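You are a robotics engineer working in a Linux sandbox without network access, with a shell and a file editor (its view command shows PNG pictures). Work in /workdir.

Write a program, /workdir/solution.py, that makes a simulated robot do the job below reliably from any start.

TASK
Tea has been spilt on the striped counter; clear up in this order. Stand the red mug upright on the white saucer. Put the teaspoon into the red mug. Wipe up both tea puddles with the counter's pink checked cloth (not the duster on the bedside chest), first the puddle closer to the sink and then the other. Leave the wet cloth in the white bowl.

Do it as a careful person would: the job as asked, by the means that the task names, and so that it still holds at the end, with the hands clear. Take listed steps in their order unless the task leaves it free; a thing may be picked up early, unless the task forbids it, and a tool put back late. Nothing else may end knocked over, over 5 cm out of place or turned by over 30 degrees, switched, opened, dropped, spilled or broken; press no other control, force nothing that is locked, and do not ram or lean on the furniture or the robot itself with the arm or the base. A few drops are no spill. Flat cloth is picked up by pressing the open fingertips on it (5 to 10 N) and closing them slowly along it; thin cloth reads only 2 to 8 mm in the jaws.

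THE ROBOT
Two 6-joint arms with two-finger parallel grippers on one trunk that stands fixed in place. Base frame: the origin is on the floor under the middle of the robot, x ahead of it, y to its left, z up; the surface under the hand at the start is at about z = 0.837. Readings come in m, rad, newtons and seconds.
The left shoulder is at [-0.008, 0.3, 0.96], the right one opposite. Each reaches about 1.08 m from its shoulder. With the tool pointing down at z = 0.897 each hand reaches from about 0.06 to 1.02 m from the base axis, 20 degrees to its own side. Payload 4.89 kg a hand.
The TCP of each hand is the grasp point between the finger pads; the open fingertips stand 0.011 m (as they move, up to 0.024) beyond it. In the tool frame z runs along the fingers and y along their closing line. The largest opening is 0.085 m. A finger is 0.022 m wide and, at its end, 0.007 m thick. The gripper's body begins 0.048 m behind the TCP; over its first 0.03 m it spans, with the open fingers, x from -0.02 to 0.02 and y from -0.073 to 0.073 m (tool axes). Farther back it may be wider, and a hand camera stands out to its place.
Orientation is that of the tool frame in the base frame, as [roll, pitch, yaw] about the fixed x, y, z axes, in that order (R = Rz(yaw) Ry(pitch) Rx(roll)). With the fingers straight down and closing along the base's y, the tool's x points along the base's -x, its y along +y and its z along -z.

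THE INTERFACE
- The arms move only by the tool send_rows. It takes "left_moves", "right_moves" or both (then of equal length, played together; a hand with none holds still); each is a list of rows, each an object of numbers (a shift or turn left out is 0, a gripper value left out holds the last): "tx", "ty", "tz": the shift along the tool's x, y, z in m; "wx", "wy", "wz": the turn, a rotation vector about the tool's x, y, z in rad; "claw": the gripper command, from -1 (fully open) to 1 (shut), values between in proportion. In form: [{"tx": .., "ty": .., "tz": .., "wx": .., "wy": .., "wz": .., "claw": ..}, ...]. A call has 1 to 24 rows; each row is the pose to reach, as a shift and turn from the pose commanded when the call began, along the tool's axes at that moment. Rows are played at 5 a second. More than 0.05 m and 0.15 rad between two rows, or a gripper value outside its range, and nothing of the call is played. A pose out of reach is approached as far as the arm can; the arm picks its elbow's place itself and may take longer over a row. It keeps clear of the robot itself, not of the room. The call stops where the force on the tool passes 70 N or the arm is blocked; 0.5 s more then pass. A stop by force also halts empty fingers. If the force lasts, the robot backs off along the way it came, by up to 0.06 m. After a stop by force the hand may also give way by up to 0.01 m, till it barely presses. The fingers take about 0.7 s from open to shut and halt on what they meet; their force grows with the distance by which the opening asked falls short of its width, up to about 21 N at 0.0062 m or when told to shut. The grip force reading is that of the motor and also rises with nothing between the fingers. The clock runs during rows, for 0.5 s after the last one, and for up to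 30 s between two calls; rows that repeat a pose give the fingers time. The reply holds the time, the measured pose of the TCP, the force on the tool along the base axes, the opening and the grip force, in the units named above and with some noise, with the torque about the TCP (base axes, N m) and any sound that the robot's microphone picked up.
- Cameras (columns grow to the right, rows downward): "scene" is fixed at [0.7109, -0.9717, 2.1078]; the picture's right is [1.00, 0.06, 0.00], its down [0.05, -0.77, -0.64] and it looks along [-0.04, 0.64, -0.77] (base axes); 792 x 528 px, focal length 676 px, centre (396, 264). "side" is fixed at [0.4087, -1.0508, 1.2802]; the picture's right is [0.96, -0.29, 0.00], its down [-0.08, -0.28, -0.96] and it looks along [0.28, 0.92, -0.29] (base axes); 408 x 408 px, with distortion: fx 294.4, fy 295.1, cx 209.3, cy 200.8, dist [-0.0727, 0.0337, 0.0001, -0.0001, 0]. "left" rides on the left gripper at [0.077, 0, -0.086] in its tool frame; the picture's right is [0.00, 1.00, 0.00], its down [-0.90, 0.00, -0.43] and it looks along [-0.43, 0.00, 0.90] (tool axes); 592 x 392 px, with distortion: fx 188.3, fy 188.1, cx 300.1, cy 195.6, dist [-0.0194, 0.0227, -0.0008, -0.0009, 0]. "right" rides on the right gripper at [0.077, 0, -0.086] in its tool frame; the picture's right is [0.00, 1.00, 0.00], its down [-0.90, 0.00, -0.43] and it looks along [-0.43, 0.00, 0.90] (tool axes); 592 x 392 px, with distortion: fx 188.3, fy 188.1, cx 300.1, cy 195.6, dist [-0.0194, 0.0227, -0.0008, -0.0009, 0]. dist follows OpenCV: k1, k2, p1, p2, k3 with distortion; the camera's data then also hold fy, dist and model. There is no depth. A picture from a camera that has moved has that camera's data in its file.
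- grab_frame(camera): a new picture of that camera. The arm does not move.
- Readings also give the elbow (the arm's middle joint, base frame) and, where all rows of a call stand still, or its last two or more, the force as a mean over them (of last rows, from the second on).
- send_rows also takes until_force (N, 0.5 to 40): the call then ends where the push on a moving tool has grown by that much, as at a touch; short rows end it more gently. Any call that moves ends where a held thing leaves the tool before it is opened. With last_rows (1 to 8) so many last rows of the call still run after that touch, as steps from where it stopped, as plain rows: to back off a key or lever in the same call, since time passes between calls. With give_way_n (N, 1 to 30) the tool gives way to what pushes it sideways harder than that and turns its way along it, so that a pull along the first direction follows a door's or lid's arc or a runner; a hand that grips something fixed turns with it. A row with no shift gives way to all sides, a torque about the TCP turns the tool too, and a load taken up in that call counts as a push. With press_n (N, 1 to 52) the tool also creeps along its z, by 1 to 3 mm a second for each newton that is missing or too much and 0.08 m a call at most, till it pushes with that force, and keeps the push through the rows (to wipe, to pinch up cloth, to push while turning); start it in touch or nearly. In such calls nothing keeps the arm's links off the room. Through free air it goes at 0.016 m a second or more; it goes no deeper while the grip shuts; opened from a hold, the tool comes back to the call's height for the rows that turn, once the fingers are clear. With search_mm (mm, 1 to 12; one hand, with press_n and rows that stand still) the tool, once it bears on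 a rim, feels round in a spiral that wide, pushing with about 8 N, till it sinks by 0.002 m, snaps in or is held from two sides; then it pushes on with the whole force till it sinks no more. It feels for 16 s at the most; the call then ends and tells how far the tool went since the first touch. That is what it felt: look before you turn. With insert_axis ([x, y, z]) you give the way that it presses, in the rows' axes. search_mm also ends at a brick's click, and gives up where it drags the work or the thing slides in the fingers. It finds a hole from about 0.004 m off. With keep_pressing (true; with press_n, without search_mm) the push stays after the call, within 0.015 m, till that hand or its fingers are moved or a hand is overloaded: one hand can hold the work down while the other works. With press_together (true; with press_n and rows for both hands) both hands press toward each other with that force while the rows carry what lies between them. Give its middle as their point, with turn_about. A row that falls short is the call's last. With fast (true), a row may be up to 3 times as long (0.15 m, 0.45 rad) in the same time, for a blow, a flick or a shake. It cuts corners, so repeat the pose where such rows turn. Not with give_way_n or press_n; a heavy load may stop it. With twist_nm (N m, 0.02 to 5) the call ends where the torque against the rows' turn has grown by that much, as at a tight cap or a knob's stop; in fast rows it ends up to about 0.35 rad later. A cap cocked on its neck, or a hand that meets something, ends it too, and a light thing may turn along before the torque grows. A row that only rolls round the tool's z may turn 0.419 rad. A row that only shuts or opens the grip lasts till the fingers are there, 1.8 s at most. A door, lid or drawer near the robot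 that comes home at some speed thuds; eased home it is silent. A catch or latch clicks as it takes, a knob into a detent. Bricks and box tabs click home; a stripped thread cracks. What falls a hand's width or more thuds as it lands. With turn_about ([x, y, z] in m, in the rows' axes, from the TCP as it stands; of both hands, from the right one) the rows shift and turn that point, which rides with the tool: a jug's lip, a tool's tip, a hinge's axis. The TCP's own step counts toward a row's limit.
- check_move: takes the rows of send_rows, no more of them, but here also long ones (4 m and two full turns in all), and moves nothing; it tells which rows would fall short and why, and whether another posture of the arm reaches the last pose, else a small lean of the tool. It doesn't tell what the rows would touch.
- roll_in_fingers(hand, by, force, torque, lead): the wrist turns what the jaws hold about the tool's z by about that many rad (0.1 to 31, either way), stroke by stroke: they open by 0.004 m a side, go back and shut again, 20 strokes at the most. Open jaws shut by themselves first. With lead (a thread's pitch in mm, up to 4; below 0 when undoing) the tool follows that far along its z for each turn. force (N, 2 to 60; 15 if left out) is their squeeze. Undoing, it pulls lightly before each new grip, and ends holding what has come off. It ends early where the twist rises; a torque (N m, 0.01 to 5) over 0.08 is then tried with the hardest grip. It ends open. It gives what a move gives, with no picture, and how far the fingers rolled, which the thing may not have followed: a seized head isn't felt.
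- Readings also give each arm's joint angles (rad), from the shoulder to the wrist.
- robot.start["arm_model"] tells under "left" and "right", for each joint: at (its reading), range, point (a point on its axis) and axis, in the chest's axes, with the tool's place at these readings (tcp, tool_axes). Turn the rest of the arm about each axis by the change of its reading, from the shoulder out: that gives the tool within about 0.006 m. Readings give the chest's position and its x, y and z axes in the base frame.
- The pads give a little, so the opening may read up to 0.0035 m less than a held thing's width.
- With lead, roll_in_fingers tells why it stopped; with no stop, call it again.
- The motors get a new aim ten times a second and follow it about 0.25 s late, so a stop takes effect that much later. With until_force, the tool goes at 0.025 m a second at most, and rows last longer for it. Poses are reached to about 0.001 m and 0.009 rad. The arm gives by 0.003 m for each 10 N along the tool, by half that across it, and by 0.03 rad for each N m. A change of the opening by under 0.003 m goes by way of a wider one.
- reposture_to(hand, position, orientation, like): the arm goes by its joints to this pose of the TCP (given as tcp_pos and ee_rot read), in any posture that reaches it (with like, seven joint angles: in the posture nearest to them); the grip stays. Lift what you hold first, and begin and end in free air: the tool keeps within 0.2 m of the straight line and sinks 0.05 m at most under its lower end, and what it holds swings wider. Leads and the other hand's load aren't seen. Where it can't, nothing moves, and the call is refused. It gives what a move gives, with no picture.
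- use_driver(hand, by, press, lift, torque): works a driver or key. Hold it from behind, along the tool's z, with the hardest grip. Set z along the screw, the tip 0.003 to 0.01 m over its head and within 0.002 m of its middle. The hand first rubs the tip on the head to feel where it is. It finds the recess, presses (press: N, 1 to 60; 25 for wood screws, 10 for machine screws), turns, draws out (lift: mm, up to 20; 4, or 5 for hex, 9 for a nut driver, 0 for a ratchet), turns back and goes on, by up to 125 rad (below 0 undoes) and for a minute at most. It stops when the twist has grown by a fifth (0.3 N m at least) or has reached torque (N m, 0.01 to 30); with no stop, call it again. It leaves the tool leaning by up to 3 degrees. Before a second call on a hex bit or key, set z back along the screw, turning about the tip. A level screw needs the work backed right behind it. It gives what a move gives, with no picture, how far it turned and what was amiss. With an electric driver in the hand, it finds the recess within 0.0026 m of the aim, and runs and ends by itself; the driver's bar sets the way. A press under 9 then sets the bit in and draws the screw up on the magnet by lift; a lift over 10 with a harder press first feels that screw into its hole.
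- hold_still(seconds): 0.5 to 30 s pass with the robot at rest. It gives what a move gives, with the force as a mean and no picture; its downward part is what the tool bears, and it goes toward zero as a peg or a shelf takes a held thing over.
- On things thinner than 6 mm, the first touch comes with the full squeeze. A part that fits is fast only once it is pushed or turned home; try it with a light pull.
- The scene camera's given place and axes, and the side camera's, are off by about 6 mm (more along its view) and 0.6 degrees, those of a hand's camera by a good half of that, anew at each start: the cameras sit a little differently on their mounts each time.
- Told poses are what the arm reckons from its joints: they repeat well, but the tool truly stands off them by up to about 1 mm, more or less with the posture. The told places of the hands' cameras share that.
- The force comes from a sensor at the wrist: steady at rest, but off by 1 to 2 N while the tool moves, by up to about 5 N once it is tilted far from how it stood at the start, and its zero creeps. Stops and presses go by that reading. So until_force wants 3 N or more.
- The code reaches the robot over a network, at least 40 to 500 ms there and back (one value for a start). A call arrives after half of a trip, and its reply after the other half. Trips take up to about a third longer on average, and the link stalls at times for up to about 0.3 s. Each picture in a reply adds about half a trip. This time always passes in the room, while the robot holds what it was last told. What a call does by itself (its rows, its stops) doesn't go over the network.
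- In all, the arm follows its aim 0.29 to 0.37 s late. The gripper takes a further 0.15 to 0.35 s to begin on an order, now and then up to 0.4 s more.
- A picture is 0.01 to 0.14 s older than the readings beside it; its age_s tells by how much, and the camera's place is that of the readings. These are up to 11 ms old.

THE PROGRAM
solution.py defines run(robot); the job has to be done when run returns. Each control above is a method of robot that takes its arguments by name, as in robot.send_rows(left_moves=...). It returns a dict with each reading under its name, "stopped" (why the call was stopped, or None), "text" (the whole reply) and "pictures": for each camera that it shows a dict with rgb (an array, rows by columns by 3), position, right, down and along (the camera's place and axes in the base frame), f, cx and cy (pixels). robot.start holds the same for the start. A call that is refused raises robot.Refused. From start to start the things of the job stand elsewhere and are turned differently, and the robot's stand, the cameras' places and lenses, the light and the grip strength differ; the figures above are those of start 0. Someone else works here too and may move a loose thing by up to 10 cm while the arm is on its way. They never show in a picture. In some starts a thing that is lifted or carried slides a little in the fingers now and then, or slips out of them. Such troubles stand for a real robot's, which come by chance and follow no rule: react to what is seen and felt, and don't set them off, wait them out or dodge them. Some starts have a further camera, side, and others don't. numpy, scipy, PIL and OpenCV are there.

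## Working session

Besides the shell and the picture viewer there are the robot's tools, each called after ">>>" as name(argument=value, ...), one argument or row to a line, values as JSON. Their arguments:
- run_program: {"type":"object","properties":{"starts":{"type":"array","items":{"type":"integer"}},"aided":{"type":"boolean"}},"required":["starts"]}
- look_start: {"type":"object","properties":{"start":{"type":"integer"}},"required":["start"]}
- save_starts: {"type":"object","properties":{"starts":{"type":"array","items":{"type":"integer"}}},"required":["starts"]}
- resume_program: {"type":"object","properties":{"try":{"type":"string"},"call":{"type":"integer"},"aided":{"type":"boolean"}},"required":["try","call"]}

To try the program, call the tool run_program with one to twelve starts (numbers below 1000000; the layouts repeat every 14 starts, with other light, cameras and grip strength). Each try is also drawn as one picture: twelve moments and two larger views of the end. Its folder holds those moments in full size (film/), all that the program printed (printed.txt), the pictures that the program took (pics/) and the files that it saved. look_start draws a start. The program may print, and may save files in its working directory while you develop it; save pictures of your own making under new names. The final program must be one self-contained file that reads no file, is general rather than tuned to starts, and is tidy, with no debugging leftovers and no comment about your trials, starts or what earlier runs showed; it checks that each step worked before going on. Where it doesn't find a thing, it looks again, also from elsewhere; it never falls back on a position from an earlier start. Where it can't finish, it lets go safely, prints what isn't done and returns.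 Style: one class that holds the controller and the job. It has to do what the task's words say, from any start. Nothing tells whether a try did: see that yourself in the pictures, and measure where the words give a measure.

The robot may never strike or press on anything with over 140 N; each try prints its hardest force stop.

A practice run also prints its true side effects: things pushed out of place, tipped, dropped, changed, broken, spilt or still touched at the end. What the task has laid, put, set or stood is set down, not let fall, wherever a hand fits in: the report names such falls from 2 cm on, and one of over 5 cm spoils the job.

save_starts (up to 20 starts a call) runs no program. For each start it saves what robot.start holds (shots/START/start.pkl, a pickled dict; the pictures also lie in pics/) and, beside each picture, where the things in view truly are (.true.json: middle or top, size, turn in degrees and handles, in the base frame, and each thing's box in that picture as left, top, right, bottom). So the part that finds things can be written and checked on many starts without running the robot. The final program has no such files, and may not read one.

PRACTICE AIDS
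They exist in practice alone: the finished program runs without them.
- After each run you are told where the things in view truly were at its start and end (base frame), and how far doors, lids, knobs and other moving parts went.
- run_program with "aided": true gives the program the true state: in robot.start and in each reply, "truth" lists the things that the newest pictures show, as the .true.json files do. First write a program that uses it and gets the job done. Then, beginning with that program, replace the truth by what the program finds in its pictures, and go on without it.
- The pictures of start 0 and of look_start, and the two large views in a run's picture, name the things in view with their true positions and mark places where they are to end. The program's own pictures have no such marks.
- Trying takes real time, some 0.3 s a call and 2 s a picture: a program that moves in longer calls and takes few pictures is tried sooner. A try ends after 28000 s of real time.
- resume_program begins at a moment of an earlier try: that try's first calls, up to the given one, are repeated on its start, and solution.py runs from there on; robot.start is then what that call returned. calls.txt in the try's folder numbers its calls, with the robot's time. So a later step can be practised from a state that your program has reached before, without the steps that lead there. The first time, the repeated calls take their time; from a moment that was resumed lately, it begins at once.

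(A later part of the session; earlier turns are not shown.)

>>> run_program(
  starts=[28,29,30,31,32,33,34,35,36,38,39,40],
  aided=true,
)

```text
start 28: the program ran to its end; ended at 103 s after 58 calls; force stops 0; side effects: none; picture: runs/014_start28/film.png
truly, at the start (base frame, m): mug middle [0.958, -0.401, 0.884], turned 109.0 degrees; saucer middle [0.513, -0.337, 0.847], turned 176.0 degrees; teaspoon middle [0.408, -0.045, 0.844], turned -129.0 degrees; checked cloth middle [0.612, 0.313, 0.847], its own corners [[0.541, 0.263, 0.848], [0.537, 0.345, 0.842], [0.537, 0.347, 0.855], [0.534, 0.28, 0.852]], 19% lying open; cereal bowl middle [0.41, 0.36, 0.871], turned 35.0 degrees; cleaner spray head middle [0.442, -0.616, 0.953], turned -20.0 degrees; cleaner spray trigger middle [0.42, -0.608, 1.014], turned to -0.0 degrees (shut 0.0, open 22.0); nozzle cap middle [0.465, -0.722, 1.031], turned -110.0 degrees; washing-up liquid middle [0.465, -0.722, 0.935], turned -110.0 degrees; cleaner spray bottle middle [0.46, -0.622, 0.921], turned -20.0 degrees; mug middle [0.338, -0.615, 0.884], turned 70.0 degrees; tumbler middle [0.34, -0.729, 0.883], turned -90.0 degrees; sponge middle [0.34, -0.512, 0.853]; sink plug middle [0.455, -0.512, 0.851], turned -90.0 degrees
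truly, at the end (base frame, m): mug middle [0.507, -0.325, 0.891], turned 105.0 degrees; saucer middle [0.513, -0.337, 0.847], turned 176.0 degrees; teaspoon middle [0.408, -0.045, 0.844], turned -129.0 degrees; checked cloth middle [0.612, 0.313, 0.847], its own corners [[0.541, 0.263, 0.848], [0.537, 0.345, 0.842], [0.537, 0.347, 0.855], [0.534, 0.28, 0.852]], 19% lying open; cereal bowl middle [0.41, 0.36, 0.871], turned 35.0 degrees; cleaner spray head middle [0.442, -0.616, 0.953], turned -20.0 degrees; cleaner spray trigger middle [0.42, -0.608, 1.014], turned to -0.0 degrees (shut 0.0, open 22.0); nozzle cap middle [0.465, -0.722, 1.031], turned -110.0 degrees; cleaner spray bottle middle [0.46, -0.622, 0.921], turned -20.0 degrees; washing-up liquid middle [0.465, -0.722, 0.935], turned -110.0 degrees; mug middle [0.338, -0.615, 0.884], turned 70.0 degrees; tumbler middle [0.34, -0.729, 0.883], turned -90.0 degrees; sink plug middle [0.455, -0.512, 0.851], turned -90.0 degrees; sponge middle [0.34, -0.512, 0.853]
truly, parts that move: cleaner spray trigger turns from 0 (shut) to 22 (open) degrees: -0 at the start, -0 to -0 on the way, -0 at the end; tap nozzle turns from 0 (shut) to 28 (open) degrees: -0 at the start, -0 to -0 on the way, -0 at the end; tap hose turns from 0 (shut) to 22 (open) degrees: -0 at the start, -0 to -0 on the way, -0 at the end; top counter drawer slides from 0 (shut) to 380 (open) mm: 0 at the start, 0 to 0 on the way, 0 at the end
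Trying ('mug', 'carry_over', 0.5)
Trying to stand the mug on the saucer: injected slip
All done.

start 29: the program ran to its end; ended at 160 s after 67 calls; force stops 0; side effects: none; picture: runs/014_start29/film.png
truly, at the start (base frame, m): mug middle [0.888, -0.375, 0.884], turned -30.0 degrees; saucer middle [0.386, -0.202, 0.847], turned -175.0 degrees; teaspoon middle [0.436, 0.106, 0.844], turned -162.0 degrees; checked cloth middle [0.662, 0.363, 0.847], its own corners [[0.591, 0.313, 0.848], [0.587, 0.395, 0.842], [0.587, 0.397, 0.855], [0.584, 0.33, 0.852]], 19% lying open; cereal bowl middle [0.409, 0.402, 0.871], turned 105.0 degrees
truly, at the end (base frame, m): mug middle [0.888, -0.375, 0.884], turned -30.0 degrees; saucer middle [0.386, -0.202, 0.847], turned -175.0 degrees; teaspoon middle [0.436, 0.106, 0.844], turned -162.0 degrees; checked cloth middle [0.41, 0.405, 0.876], its own corners [[0.358, 0.366, 0.886], [0.353, 0.432, 0.888], [0.356, 0.439, 0.895], [0.348, 0.377, 0.896]], 11% lying open; cereal bowl middle [0.409, 0.402, 0.871], turned 105.0 degrees; cleaner spray head middle [0.492, -0.569, 0.953], turned -20.0 degrees; nozzle cap middle [0.515, -0.675, 1.031], turned -110.0 degrees; cleaner spray trigger middle [0.47, -0.561, 1.014], turned to -0.0 degrees (shut 0.0, open 22.0); washing-up liquid middle [0.515, -0.675, 0.935], turned -110.0 degrees; cleaner spray bottle middle [0.51, -0.575, 0.921], turned -20.0 degrees; mug middle [0.388, -0.567, 0.884], turned 70.0 degrees; tumbler middle [0.39, -0.682, 0.883], turned -90.0 degrees; sponge middle [0.39, -0.465, 0.853]; sink plug middle [0.505, -0.465, 0.851], turned -90.0 degrees
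truly, parts that move: cleaner spray trigger turns from 0 (shut) to 22 (open) degrees: -0 at the start, -0 to -0 on the way, -0 at the end; tap nozzle turns from 0 (shut) to 28 (open) degrees: -0 at the start, -0 to -0 on the way, -0 at the end; top counter drawer slides from 0 (shut) to 380 (open) mm: 0 at the start, 0 to 0 on the way, 0 at the end; tap lever turns from 0 (shut) to 90 (open) degrees: 0 at the start, 0 to 0 on the way, 0 at the end; tap hose turns from 0 (shut) to 22 (open) degrees: -0 at the start, -0 to -0 on the way, -0 at the end; middle counter drawer slides from 0 (shut) to 380 (open) mm: 0 at the start, 0 to 0 on the way, 0 at the end
Trying ('cloth', 'wipe', 0.5)
Trying to wipe the puddle nearer the sink: injected slip
All done.

start 30: the program ran to its end; ended at 164 s after 69 calls; force stops 0; side effects: none; picture: runs/014_start30/film.png
truly, at the start (base frame, m): mug middle [0.818, -0.064, 0.884], turned -91.0 degrees; saucer middle [0.442, -0.17, 0.847], turned -176.0 degrees; teaspoon middle [0.515, 0.246, 0.844], turned 65.0 degrees; checked cloth middle [0.662, 0.413, 0.847], its own corners [[0.591, 0.363, 0.848], [0.587, 0.445, 0.842], [0.587, 0.447, 0.855], [0.584, 0.38, 0.852]], 19% lying open; cereal bowl middle [0.481, 0.43, 0.871], turned -165.0 degrees
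truly, at the end (base frame, m): mug middle [0.818, -0.064, 0.884], turned -91.0 degrees; saucer middle [0.442, -0.17, 0.847], turned -176.0 degrees; teaspoon middle [0.515, 0.246, 0.844], turned 65.0 degrees; checked cloth middle [0.484, 0.431, 0.875], its own corners [[0.434, 0.384, 0.895], [0.428, 0.45, 0.871], [0.434, 0.461, 0.876], [0.421, 0.401, 0.9]], 11% lying open; cereal bowl middle [0.481, 0.43, 0.871], turned -165.0 degrees; nozzle cap middle [0.515, -0.632, 1.031], turned -110.0 degrees; cleaner spray head middle [0.492, -0.526, 0.953], turned -20.0 degrees; cleaner spray trigger middle [0.47, -0.518, 1.014], turned to -0.0 degrees (shut 0.0, open 22.0); washing-up liquid middle [0.515, -0.632, 0.935], turned -110.0 degrees; cleaner spray bottle middle [0.51, -0.532, 0.921], turned -20.0 degrees; tumbler middle [0.39, -0.639, 0.883], turned -90.0 degrees; mug middle [0.388, -0.524, 0.884], turned 70.0 degrees; sponge middle [0.39, -0.422, 0.853]
truly, parts that move: cleaner spray trigger turns from 0 (shut) to 22 (open) degrees: -0 at the start, -0 to -0 on the way, -0 at the end; tap nozzle turns from 0 (shut) to 28 (open) degrees: -0 at the start, -0 to -0 on the way, -0 at the end; top counter drawer slides from 0 (shut) to 380 (open) mm: 0 at the start, 0 to 0 on the way, 0 at the end; tap lever turns from 0 (shut) to 90 (open) degrees: 0 at the start, 0 to 0 on the way, 0 at the end; tap hose turns from 0 (shut) to 22 (open) degrees: -0 at the start, -0 to -0 on the way, -0 at the end; tap spout turns from 0 (shut) to 60 (open) degrees: -0 at the start, -0 to -0 on the way, -0 at the end
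Trying ('cloth', 'look_beside', 0.9)
Trying to wipe the puddle nearer the sink: injected slip
All done.

start 31: the program ran to its end; ended at 126 s after 63 calls; force stops 0; side effects: cloth was laid on the spill, not wiped over it; picture: runs/014_start31/film.png
truly, at the start (base frame, m): mug middle [1.028, -0.17, 0.884], turned 171.0 degrees; saucer middle [0.453, -0.128, 0.847], turned 138.0 degrees; teaspoon middle [0.45, 0.139, 0.844], turned -9.0 degrees; checked cloth middle [0.712, 0.413, 0.847], its own corners [[0.641, 0.363, 0.848], [0.637, 0.445, 0.842], [0.637, 0.447, 0.855], [0.634, 0.38, 0.852]], 19% lying open; cereal bowl middle [0.482, 0.453, 0.871], turned -131.0 degrees; cleaner spray trigger middle [0.52, -0.528, 1.014], turned to -0.0 degrees (shut 0.0, open 22.0); cleaner spray head middle [0.542, -0.536, 0.953], turned -20.0 degrees; nozzle cap middle [0.565, -0.643, 1.031], turned -110.0 degrees; mug middle [0.438, -0.536, 0.884], turned 70.0 degrees; washing-up liquid middle [0.565, -0.643, 0.935], turned -110.0 degrees; tumbler middle [0.44, -0.65, 0.883], turned -90.0 degrees; cleaner spray bottle middle [0.56, -0.543, 0.921], turned -20.0 degrees; sponge middle [0.44, -0.433, 0.853]; sink plug middle [0.555, -0.433, 0.851], turned -90.0 degrees
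truly, at the end (base frame, m): mug middle [1.028, -0.17, 0.884], turned 171.0 degrees; saucer middle [0.453, -0.128, 0.847], turned 138.0 degrees; teaspoon middle [0.45, 0.139, 0.844], turned -9.0 degrees; checked cloth middle [0.482, 0.453, 0.875], its own corners [[0.435, 0.411, 0.888], [0.425, 0.48, 0.887], [0.43, 0.491, 0.895], [0.419, 0.428, 0.901]], 12% lying open; cereal bowl middle [0.482, 0.453, 0.871], turned -131.0 degrees; nozzle cap middle [0.565, -0.643, 1.031], turned -110.0 degrees; cleaner spray head middle [0.542, -0.536, 0.953], turned -20.0 degrees; cleaner spray trigger middle [0.52, -0.528, 1.014], turned to -0.0 degrees (shut 0.0, open 22.0); washing-up liquid middle [0.565, -0.643, 0.935], turned -110.0 degrees; cleaner spray bottle middle [0.56, -0.543, 0.921], turned -20.0 degrees; mug middle [0.438, -0.536, 0.884], turned 70.0 degrees; tumbler middle [0.44, -0.65, 0.883], turned -90.0 degrees; sponge middle [0.44, -0.433, 0.853]
truly, parts that move: cleaner spray trigger turns from 0 (shut) to 22 (open) degrees: -0 at the start, -0 to -0 on the way, -0 at the end; top counter drawer slides from 0 (shut) to 380 (open) mm: 0 at the start, 0 to 0 on the way, 0 at the end; tap nozzle turns from 0 (shut) to 28 (open) degrees: -0 at the start, -0 to -0 on the way, -0 at the end; tap lever turns from 0 (shut) to 90 (open) degrees: 0 at the start, 0 to 0 on the way, 0 at the end; tap hose turns from 0 (shut) to 22 (open) degrees: -0 at the start, -0 to -0 on the way, -0 at the end
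Trying ('cloth', 'carry_over', 0.5)
Trying to leave the cloth in the bowl: stopped in row 5 (left hand): the held thing left the tool; the commanded pose is now the measured one
Trying to leave the cloth in the bowl: injected slip
All done.

start 32: the program ran to its end; ended at 477 s after 295 calls; force stops 0; side effects: cloth was laid on the spill, not wiped over it; picture: runs/014_start32/film.png
truly, at the start (base frame, m): mug middle [0.982, -0.269, 0.884], turned 77.0 degrees; saucer middle [0.452, -0.204, 0.847], turned -10.0 degrees; teaspoon middle [0.339, 0.049, 0.844], turned 149.0 degrees; checked cloth middle [0.612, 0.313, 0.847], its own corners [[0.541, 0.263, 0.848], [0.537, 0.345, 0.842], [0.537, 0.347, 0.855], [0.534, 0.28, 0.852]], 19% lying open; cereal bowl middle [0.346, 0.319, 0.871], turned -154.0 degrees; cleaner spray head middle [0.442, -0.592, 0.953], turned -20.0 degrees; cleaner spray trigger middle [0.42, -0.584, 1.014], turned to -0.0 degrees (shut 0.0, open 22.0); nozzle cap middle [0.465, -0.699, 1.031], turned -110.0 degrees; washing-up liquid middle [0.465, -0.699, 0.935], turned -110.0 degrees; cleaner spray bottle middle [0.46, -0.599, 0.921], turned -20.0 degrees; mug middle [0.338, -0.592, 0.884], turned 70.0 degrees; tumbler middle [0.34, -0.706, 0.883], turned -90.0 degrees; sponge middle [0.34, -0.489, 0.853]; tap nozzle middle [0.891, 0.418, 1.048], turned to -0.0 degrees (shut 0.0, open 28.0); sink plug middle [0.455, -0.489, 0.851], turned -90.0 degrees
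truly, at the end (base frame, m): mug middle [0.982, -0.269, 0.884], turned 77.0 degrees; saucer middle [0.452, -0.204, 0.847], turned -10.0 degrees; teaspoon middle [0.339, 0.049, 0.844], turned 149.0 degrees; checked cloth middle [0.401, 0.319, 0.894], its own corners [[0.349, 0.281, 0.853], [0.36, 0.349, 0.848], [0.343, 0.357, 0.865], [0.344, 0.295, 0.847]], 15% lying open; cereal bowl middle [0.346, 0.319, 0.871], turned -154.0 degrees; cleaner spray head middle [0.442, -0.592, 0.953], turned -20.0 degrees; nozzle cap middle [0.465, -0.699, 1.031], turned -110.0 degrees; cleaner spray trigger middle [0.42, -0.584, 1.014], turned to -0.0 degrees (shut 0.0, open 22.0); washing-up liquid middle [0.465, -0.699, 0.935], turned -110.0 degrees; cleaner spray bottle middle [0.46, -0.599, 0.921], turned -20.0 degrees; mug middle [0.338, -0.592, 0.884], turned 70.0 degrees; tumbler middle [0.34, -0.706, 0.883], turned -90.0 degrees; sink plug middle [0.455, -0.489, 0.851], turned -90.0 degrees; sponge middle [0.34, -0.489, 0.853]
truly, parts that move: cleaner spray trigger turns from 0 (shut) to 22 (open) degrees: -0 at the start, -0 to -0 on the way, -0 at the end; tap nozzle turns from 0 (shut) to 28 (open) degrees: -0 at the start, -0 to -0 on the way, -0 at the end; tap hose turns from 0 (shut) to 22 (open) degrees: -0 at the start, -0 to -0 on the way, -0 at the end; top counter drawer slides from 0 (shut) to 380 (open) mm: 0 at the start, 0 to 0 on the way, 0 at the end; tap lever turns from 0 (shut) to 90 (open) degrees: 0 at the start, 0 to 0 on the way, 0 at the end
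Trying ('cloth', 'carry_over', 0.8)
Trying to leave the cloth in the bowl: injected slip
Trying to leave the cloth in the bowl: no close sight of the cloth
Trying to leave the cloth in the bowl: no close sight of the cloth
Trying to leave the cloth in the bowl: no close sight of the cloth
Trying to leave the cloth in the bowl: no close sight of the cloth
Trying to leave the cloth in the bowl: no close sight of the cloth
Not done: leave the cloth in the bowl; see the mug still on the saucer

start 33: the program ran to its end; ended at 475 s after 299 calls; force stops 0; side effects: saucer was pushed out of place; mug was let fall 4 cm into its place; picture: runs/014_start33/film.png
truly, at the start (base frame, m): mug middle [0.865, -0.213, 0.884], turned -11.0 degrees; saucer middle [0.484, -0.306, 0.847], turned 136.0 degrees; teaspoon middle [0.516, -0.035, 0.844], turned 80.0 degrees; checked cloth middle [0.662, 0.313, 0.847], its own corners [[0.591, 0.263, 0.848], [0.587, 0.345, 0.842], [0.587, 0.347, 0.855], [0.584, 0.28, 0.852]], 19% lying open; cereal bowl middle [0.449, 0.356, 0.871], turned 17.0 degrees; cleaner spray head middle [0.492, -0.633, 0.953], turned -20.0 degrees; cleaner spray trigger middle [0.47, -0.625, 1.014], turned to -0.0 degrees (shut 0.0, open 22.0); sink plug middle [0.505, -0.529, 0.851], turned -90.0 degrees; sponge middle [0.39, -0.529, 0.853]; cleaner spray bottle middle [0.51, -0.639, 0.921], turned -20.0 degrees
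truly, at the end (base frame, m): mug middle [0.572, -0.301, 0.886], turned -21.0 degrees; saucer middle [0.49, -0.305, 0.859], turned 133.0 degrees; teaspoon middle [0.516, -0.035, 0.844], turned 80.0 degrees; checked cloth middle [0.662, 0.313, 0.847], its own corners [[0.591, 0.263, 0.848], [0.587, 0.345, 0.842], [0.587, 0.347, 0.855], [0.584, 0.28, 0.852]], 19% lying open; cereal bowl middle [0.449, 0.356, 0.871], turned 17.0 degrees; cleaner spray head middle [0.492, -0.633, 0.953], turned -20.0 degrees; nozzle cap middle [0.515, -0.739, 1.031], turned -110.0 degrees; cleaner spray bottle middle [0.51, -0.639, 0.921], turned -20.0 degrees; washing-up liquid middle [0.515, -0.739, 0.935], turned -110.0 degrees; mug middle [0.388, -0.632, 0.884], turned 70.0 degrees; tumbler middle [0.39, -0.746, 0.883], turned -90.0 degrees; sponge middle [0.39, -0.529, 0.853]; sink plug middle [0.505, -0.529, 0.851], turned -90.0 degrees
truly, parts that move: cleaner spray trigger turns from 0 (shut) to 22 (open) degrees: -0 at the start, -0 to -0 on the way, -0 at the end; tap nozzle turns from 0 (shut) to 28 (open) degrees: -0 at the start, -0 to -0 on the way, -0 at the end
Trying ('mug', 'carry_over', 0.84)
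Trying to stand the mug on the saucer: injected slip
Trying to stand the mug on the saucer: no close sight of the saucer
Trying to stand the mug on the saucer: no close sight of the saucer
Trying to stand the mug on the saucer: no close sight of the saucer
Trying to stand the mug on the saucer: no close sight of the saucer
Trying to stand the mug on the saucer: no close sight of the saucer
Not done: stand the mug on the saucer; put the spoon into the mug; wipe the puddle nearer the sink; wipe the other puddle; leave the cloth in the bowl; see the mug still on the saucer

start 34: the program ran to its end; ended at 242 s after 124 calls; force stops 0; side effects: none; picture: runs/014_start34/film.png
truly, at the start (base frame, m): mug middle [0.838, -0.072, 0.884], turned 52.0 degrees; saucer middle [0.472, -0.368, 0.847], turned -164.0 degrees; teaspoon middle [0.533, -0.094, 0.844], turned 74.0 degrees; checked cloth middle [0.662, 0.313, 0.847], its own corners [[0.591, 0.263, 0.848], [0.587, 0.345, 0.842], [0.587, 0.347, 0.855], [0.584, 0.28, 0.852]], 19% lying open; cereal bowl middle [0.423, 0.374, 0.871], turned -43.0 degrees; cleaner spray head middle [0.492, -0.632, 0.953], turned -20.0 degrees; cleaner spray trigger middle [0.47, -0.624, 1.014], turned to -0.0 degrees (shut 0.0, open 22.0); sink plug middle [0.505, -0.528, 0.851], turned -90.0 degrees; cleaner spray bottle middle [0.51, -0.638, 0.921], turned -20.0 degrees; sponge middle [0.39, -0.528, 0.853]
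truly, at the end (base frame, m): mug middle [0.485, -0.358, 0.891], turned 48.0 degrees; saucer middle [0.472, -0.368, 0.847], turned -164.0 degrees; teaspoon middle [0.462, -0.39, 0.914], turned 53.0 degrees; checked cloth middle [0.662, 0.313, 0.847], its own corners [[0.591, 0.263, 0.848], [0.587, 0.345, 0.842], [0.587, 0.347, 0.855], [0.584, 0.28, 0.852]], 19% lying open; cereal bowl middle [0.423, 0.374, 0.871], turned -43.0 degrees; cleaner spray head middle [0.492, -0.632, 0.953], turned -20.0 degrees; cleaner spray trigger middle [0.47, -0.624, 1.014], turned to -0.0 degrees (shut 0.0, open 22.0); nozzle cap middle [0.515, -0.738, 1.031], turned -110.0 degrees; cleaner spray bottle middle [0.51, -0.638, 0.921], turned -20.0 degrees; washing-up liquid middle [0.515, -0.738, 0.935], turned -110.0 degrees; mug middle [0.388, -0.631, 0.884], turned 70.0 degrees; tumbler middle [0.39, -0.745, 0.883], turned -90.0 degrees; sponge middle [0.39, -0.528, 0.853]; sink plug middle [0.505, -0.528, 0.851], turned -90.0 degrees
truly, parts that move: cleaner spray trigger turns from 0 (shut) to 22 (open) degrees: -0 at the start, -0 to -0 on the way, -0 at the end; tap nozzle turns from 0 (shut) to 28 (open) degrees: -0 at the start, -0 to -0 on the way, -0 at the end; top counter drawer slides from 0 (shut) to 380 (open) mm: 0 at the start, 0 to 0 on the way, 0 at the end; middle counter drawer slides from 0 (shut) to 380 (open) mm: 0 at the start, 0 to 0 on the way, 0 at the end
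Trying ('spoon', 'spoon_into_mug', 0.33)
Trying to put the spoon into the mug: stopped in row 3 (left hand): the held thing left the tool; the commanded pose is now the measured one
Trying to put the spoon into the mug: injected slip
Trying to put the spoon into the mug: the spoon is no longer under the hand
All done.

start 35: the program ran to its end; ended at 226 s after 131 calls; force stops 0; side effects: none; picture: runs/014_start35/film.png
truly, at the start (base frame, m): mug middle [0.939, -0.411, 0.884], turned -155.0 degrees; saucer middle [0.577, -0.296, 0.847], turned -142.0 degrees; teaspoon middle [0.441, 0.057, 0.844], turned -156.0 degrees; checked cloth middle [0.662, 0.363, 0.847], its own corners [[0.591, 0.313, 0.848], [0.587, 0.395, 0.842], [0.587, 0.397, 0.855], [0.584, 0.33, 0.852]], 19% lying open; cereal bowl middle [0.38, 0.259, 0.871], turned 98.0 degrees; cleaner spray head middle [0.492, -0.58, 0.953], turned -20.0 degrees; cleaner spray trigger middle [0.47, -0.572, 1.014], turned to -0.0 degrees (shut 0.0, open 22.0); sink plug middle [0.505, -0.476, 0.851], turned -90.0 degrees; cleaner spray bottle middle [0.51, -0.586, 0.921], turned -20.0 degrees; sponge middle [0.39, -0.476, 0.853]; nozzle cap middle [0.515, -0.686, 1.031], turned -110.0 degrees
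truly, at the end (base frame, m): mug middle [0.563, -0.301, 0.891], turned -149.0 degrees; saucer middle [0.577, -0.296, 0.847], turned -142.0 degrees; teaspoon middle [0.598, -0.282, 0.913], turned -145.0 degrees; checked cloth middle [0.662, 0.363, 0.847], its own corners [[0.591, 0.313, 0.848], [0.587, 0.395, 0.842], [0.587, 0.397, 0.855], [0.584, 0.33, 0.852]], 19% lying open; cereal bowl middle [0.38, 0.259, 0.871], turned 98.0 degrees; cleaner spray head middle [0.492, -0.58, 0.953], turned -20.0 degrees; nozzle cap middle [0.515, -0.686, 1.031], turned -110.0 degrees; cleaner spray trigger middle [0.47, -0.572, 1.014], turned to -0.0 degrees (shut 0.0, open 22.0); washing-up liquid middle [0.515, -0.686, 0.935], turned -110.0 degrees; cleaner spray bottle middle [0.51, -0.586, 0.921], turned -20.0 degrees; mug middle [0.388, -0.579, 0.884], turned 70.0 degrees; tumbler middle [0.39, -0.693, 0.883], turned -90.0 degrees; sponge middle [0.39, -0.476, 0.853]; sink plug middle [0.505, -0.476, 0.851], turned -90.0 degrees
truly, parts that move: cleaner spray trigger turns from 0 (shut) to 22 (open) degrees: -0 at the start, -0 to -0 on the way, -0 at the end; tap nozzle turns from 0 (shut) to 28 (open) degrees: -0 at the start, -0 to -0 on the way, -0 at the end; top counter drawer slides from 0 (shut) to 380 (open) mm: 0 at the start, 0 to 0 on the way, 0 at the end
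Trying ('spoon', 'spoon_into_mug', 0.75)
Trying to put the spoon into the mug: the spoon is no longer under the hand
Trying to put the spoon into the mug: injected slip
Trying to put the spoon into the mug: the spoon is out of reach
All done.

start 36: the program ran to its end; ended at 92 s after 45 calls; force stops 0; side effects: none; picture: runs/014_start36/film.png
truly, at the start (base frame, m): mug middle [0.963, -0.126, 0.884], turned -30.0 degrees; saucer middle [0.459, -0.297, 0.847], turned -150.0 degrees; teaspoon middle [0.389, 0.054, 0.844], turned -123.0 degrees; checked cloth middle [0.662, 0.413, 0.847], its own corners [[0.591, 0.363, 0.848], [0.587, 0.445, 0.842], [0.587, 0.447, 0.855], [0.584, 0.38, 0.852]], 19% lying open; cereal bowl middle [0.476, 0.44, 0.871], turned 62.0 degrees; cleaner spray trigger middle [0.493, -0.57, 1.014], turned to -0.0 degrees (shut 0.0, open 22.0)
truly, at the end (base frame, m): mug middle [0.478, -0.298, 0.891], turned 2.0 degrees; saucer middle [0.459, -0.297, 0.847], turned -151.0 degrees; teaspoon middle [0.389, 0.054, 0.844], turned -123.0 degrees; checked cloth middle [0.662, 0.413, 0.847], its own corners [[0.591, 0.363, 0.848], [0.587, 0.445, 0.842], [0.587, 0.447, 0.855], [0.584, 0.38, 0.852]], 19% lying open; cereal bowl middle [0.476, 0.44, 0.871], turned 62.0 degrees; cleaner spray head middle [0.515, -0.578, 0.953], turned -20.0 degrees; nozzle cap middle [0.538, -0.685, 1.031], turned -110.0 degrees; cleaner spray trigger middle [0.493, -0.57, 1.014], turned to -0.0 degrees (shut 0.0, open 22.0); washing-up liquid middle [0.538, -0.685, 0.935], turned -110.0 degrees; cleaner spray bottle middle [0.533, -0.585, 0.921], turned -20.0 degrees; mug middle [0.41, -0.578, 0.884], turned 70.0 degrees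; tumbler middle [0.413, -0.692, 0.883], turned -90.0 degrees; sponge middle [0.413, -0.475, 0.853]; sink plug middle [0.528, -0.475, 0.851], turned -90.0 degrees
truly, parts that move: cleaner spray trigger turns from 0 (shut) to 22 (open) degrees: -0 at the start, -0 to -0 on the way, -0 at the end; tap nozzle turns from 0 (shut) to 28 (open) degrees: -0 at the start, -0 to -0 on the way, -0 at the end; top counter drawer slides from 0 (shut) to 380 (open) mm: 0 at the start, 0 to 0 on the way, 0 at the end
Trying ('mug', 'saucer', (-0.08, 0.03))
All done.

start 38: the program ran to its end; ended at 138 s after 82 calls; force stops 0; side effects: mug was let fall 3 cm into its place; picture: runs/014_start38/film.png
truly, at the start (base frame, m): mug middle [0.987, -0.377, 0.884], turned 34.0 degrees; saucer middle [0.474, -0.293, 0.847], turned -24.0 degrees; teaspoon middle [0.39, 0.007, 0.844], turned -51.0 degrees; checked cloth middle [0.662, 0.363, 0.847], its own corners [[0.591, 0.313, 0.848], [0.587, 0.395, 0.842], [0.587, 0.397, 0.855], [0.584, 0.33, 0.852]], 19% lying open; cereal bowl middle [0.434, 0.286, 0.871], turned 145.0 degrees; cleaner spray trigger middle [0.47, -0.598, 1.014], turned to -0.0 degrees (shut 0.0, open 22.0); cleaner spray head middle [0.492, -0.606, 0.953], turned -20.0 degrees; nozzle cap middle [0.515, -0.712, 1.031], turned -110.0 degrees; mug middle [0.388, -0.605, 0.884], turned 70.0 degrees; cleaner spray bottle middle [0.51, -0.612, 0.921], turned -20.0 degrees; washing-up liquid middle [0.515, -0.712, 0.935], turned -110.0 degrees; tumbler middle [0.39, -0.719, 0.883], turned -90.0 degrees; sponge middle [0.39, -0.502, 0.853]; sink plug middle [0.505, -0.502, 0.851], turned -90.0 degrees
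truly, at the end (base frame, m): mug middle [0.498, -0.284, 0.893], turned 38.0 degrees; saucer middle [0.474, -0.293, 0.847], turned -24.0 degrees; teaspoon middle [0.39, 0.007, 0.844], turned -51.0 degrees; checked cloth middle [0.662, 0.363, 0.847], its own corners [[0.591, 0.313, 0.848], [0.587, 0.395, 0.842], [0.587, 0.397, 0.855], [0.584, 0.33, 0.852]], 19% lying open; cereal bowl middle [0.434, 0.286, 0.871], turned 145.0 degrees; cleaner spray head middle [0.492, -0.606, 0.953], turned -20.0 degrees; cleaner spray trigger middle [0.47, -0.598, 1.014], turned to -0.0 degrees (shut 0.0, open 22.0); nozzle cap middle [0.515, -0.712, 1.031], turned -110.0 degrees; cleaner spray bottle middle [0.51, -0.612, 0.921], turned -20.0 degrees; washing-up liquid middle [0.515, -0.712, 0.935], turned -110.0 degrees; mug middle [0.388, -0.605, 0.884], turned 70.0 degrees; tumbler middle [0.39, -0.719, 0.883], turned -90.0 degrees; sponge middle [0.39, -0.502, 0.853]; sink plug middle [0.505, -0.502, 0.851], turned -90.0 degrees
truly, parts that move: cleaner spray trigger turns from 0 (shut) to 22 (open) degrees: -0 at the start, -0 to -0 on the way, -0 at the end; tap nozzle turns from 0 (shut) to 28 (open) degrees: -0 at the start, -0 to -0 on the way, -0 at the end; top counter drawer slides from 0 (shut) to 380 (open) mm: 0 at the start, 0 to 0 on the way, 0 at the end
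Trying ('mug', 'carry_over', 0.92)
Trying to stand the mug on the saucer: injected slip
Trying to stand the mug on the saucer: the mug is no longer under the hand
All done.

start 39: the program ran to its end; ended at 95 s after 44 calls; force stops 0; side effects: cloth was laid on the spill, not wiped over it; picture: runs/014_start39/film.png
truly, at the start (base frame, m): mug middle [0.835, -0.396, 0.884], turned -18.0 degrees; saucer middle [0.386, -0.303, 0.847], turned 4.0 degrees; teaspoon middle [0.487, 0.124, 0.844], turned 127.0 degrees; checked cloth middle [0.662, 0.363, 0.847], its own corners [[0.591, 0.313, 0.848], [0.587, 0.395, 0.842], [0.587, 0.397, 0.855], [0.584, 0.33, 0.852]], 19% lying open; cereal bowl middle [0.456, 0.361, 0.871], turned -134.0 degrees
truly, at the end (base frame, m): mug middle [0.835, -0.396, 0.884], turned -18.0 degrees; saucer middle [0.386, -0.303, 0.847], turned 4.0 degrees; teaspoon middle [0.487, 0.124, 0.844], turned 127.0 degrees; checked cloth middle [0.458, 0.362, 0.874], its own corners [[0.409, 0.324, 0.881], [0.402, 0.392, 0.884], [0.403, 0.399, 0.893], [0.397, 0.333, 0.893]], 12% lying open; cereal bowl middle [0.456, 0.361, 0.871], turned -134.0 degrees; cleaner spray head middle [0.525, -0.629, 0.953], turned -20.0 degrees; cleaner spray trigger middle [0.503, -0.621, 1.014], turned to -0.0 degrees (shut 0.0, open 22.0); nozzle cap middle [0.548, -0.735, 1.031], turned -110.0 degrees; cleaner spray bottle middle [0.543, -0.635, 0.921], turned -20.0 degrees; washing-up liquid middle [0.548, -0.735, 0.935], turned -110.0 degrees; mug middle [0.421, -0.628, 0.884], turned 70.0 degrees; tumbler middle [0.423, -0.742, 0.883], turned -90.0 degrees; sponge middle [0.423, -0.525, 0.853]; sink plug middle [0.538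, -0.525, 0.851], turned -90.0 degrees
truly, parts that move: cleaner spray trigger turns from 0 (shut) to 22 (open) degrees: -0 at the start, -0 to -0 on the way, -0 at the end; tap nozzle turns from 0 (shut) to 28 (open) degrees: -0 at the start, -0 to -0 on the way, -0 at the end; top counter drawer slides from 0 (shut) to 380 (open) mm: 0 at the start, 0 to 0 on the way, 0 at the end; tap lever turns from 0 (shut) to 90 (open) degrees: 0 at the start, 0 to 0 on the way, 0 at the end
Trying ('cloth', 'bowl', (-0.07, 0.04))
All done.

start 40: the program ran to its end; ended at 95 s after 48 calls; force stops 0; side effects: cloth was laid on the spill, not wiped over it; picture: runs/014_start40/film.png
truly, at the start (base frame, m): mug middle [0.759, -0.341, 0.884], turned -58.0 degrees; saucer middle [0.457, -0.233, 0.847], turned 167.0 degrees; teaspoon middle [0.523, 0.09, 0.844], turned 67.0 degrees; checked cloth middle [0.712, 0.413, 0.847], its own corners [[0.641, 0.363, 0.848], [0.637, 0.445, 0.842], [0.637, 0.447, 0.855], [0.634, 0.38, 0.852]], 19% lying open; cereal bowl middle [0.52, 0.403, 0.871], turned -46.0 degrees; cleaner spray trigger middle [0.52, -0.53, 1.014], turned to -0.0 degrees (shut 0.0, open 22.0); cleaner spray head middle [0.542, -0.538, 0.953], turned -20.0 degrees; sponge middle [0.44, -0.434, 0.853]; sink plug middle [0.555, -0.434, 0.851], turned -90.0 degrees; cleaner spray bottle middle [0.56, -0.544, 0.921], turned -20.0 degrees; mug middle [0.438, -0.537, 0.884], turned 70.0 degrees; nozzle cap middle [0.565, -0.644, 1.031], turned -110.0 degrees
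truly, at the end (base frame, m): mug middle [0.759, -0.341, 0.884], turned -58.0 degrees; saucer middle [0.457, -0.233, 0.847], turned 167.0 degrees; teaspoon middle [0.523, 0.09, 0.844], turned 67.0 degrees; checked cloth middle [0.523, 0.404, 0.874], its own corners [[0.472, 0.367, 0.879], [0.467, 0.434, 0.882], [0.469, 0.44, 0.888], [0.462, 0.376, 0.891]], 11% lying open; cereal bowl middle [0.52, 0.403, 0.871], turned -46.0 degrees; nozzle cap middle [0.565, -0.644, 1.031], turned -110.0 degrees; cleaner spray head middle [0.542, -0.538, 0.953], turned -20.0 degrees; cleaner spray trigger middle [0.52, -0.53, 1.014], turned to -0.0 degrees (shut 0.0, open 22.0); washing-up liquid middle [0.565, -0.644, 0.935], turned -110.0 degrees; cleaner spray bottle middle [0.56, -0.544, 0.921], turned -20.0 degrees; mug middle [0.438, -0.537, 0.884], turned 70.0 degrees; tumbler middle [0.44, -0.651, 0.883], turned -90.0 degrees; sponge middle [0.44, -0.434, 0.853]
truly, parts that move: cleaner spray trigger turns from 0 (shut) to 22 (open) degrees: -0 at the start, -0 to -0 on the way, -0 at the end; top counter drawer slides from 0 (shut) to 380 (open) mm: 0 at the start, 0 to 0 on the way, 0 at the end; tap nozzle turns from 0 (shut) to 28 (open) degrees: -0 at the start, -0 to -0 on the way, -0 at the end; tap lever turns from 0 (shut) to 90 (open) degrees: 0 at the start, 0 to 0 on the way, 0 at the end
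Trying ('cloth', 'cloth', (-0.05, -0.05))
All done.
```

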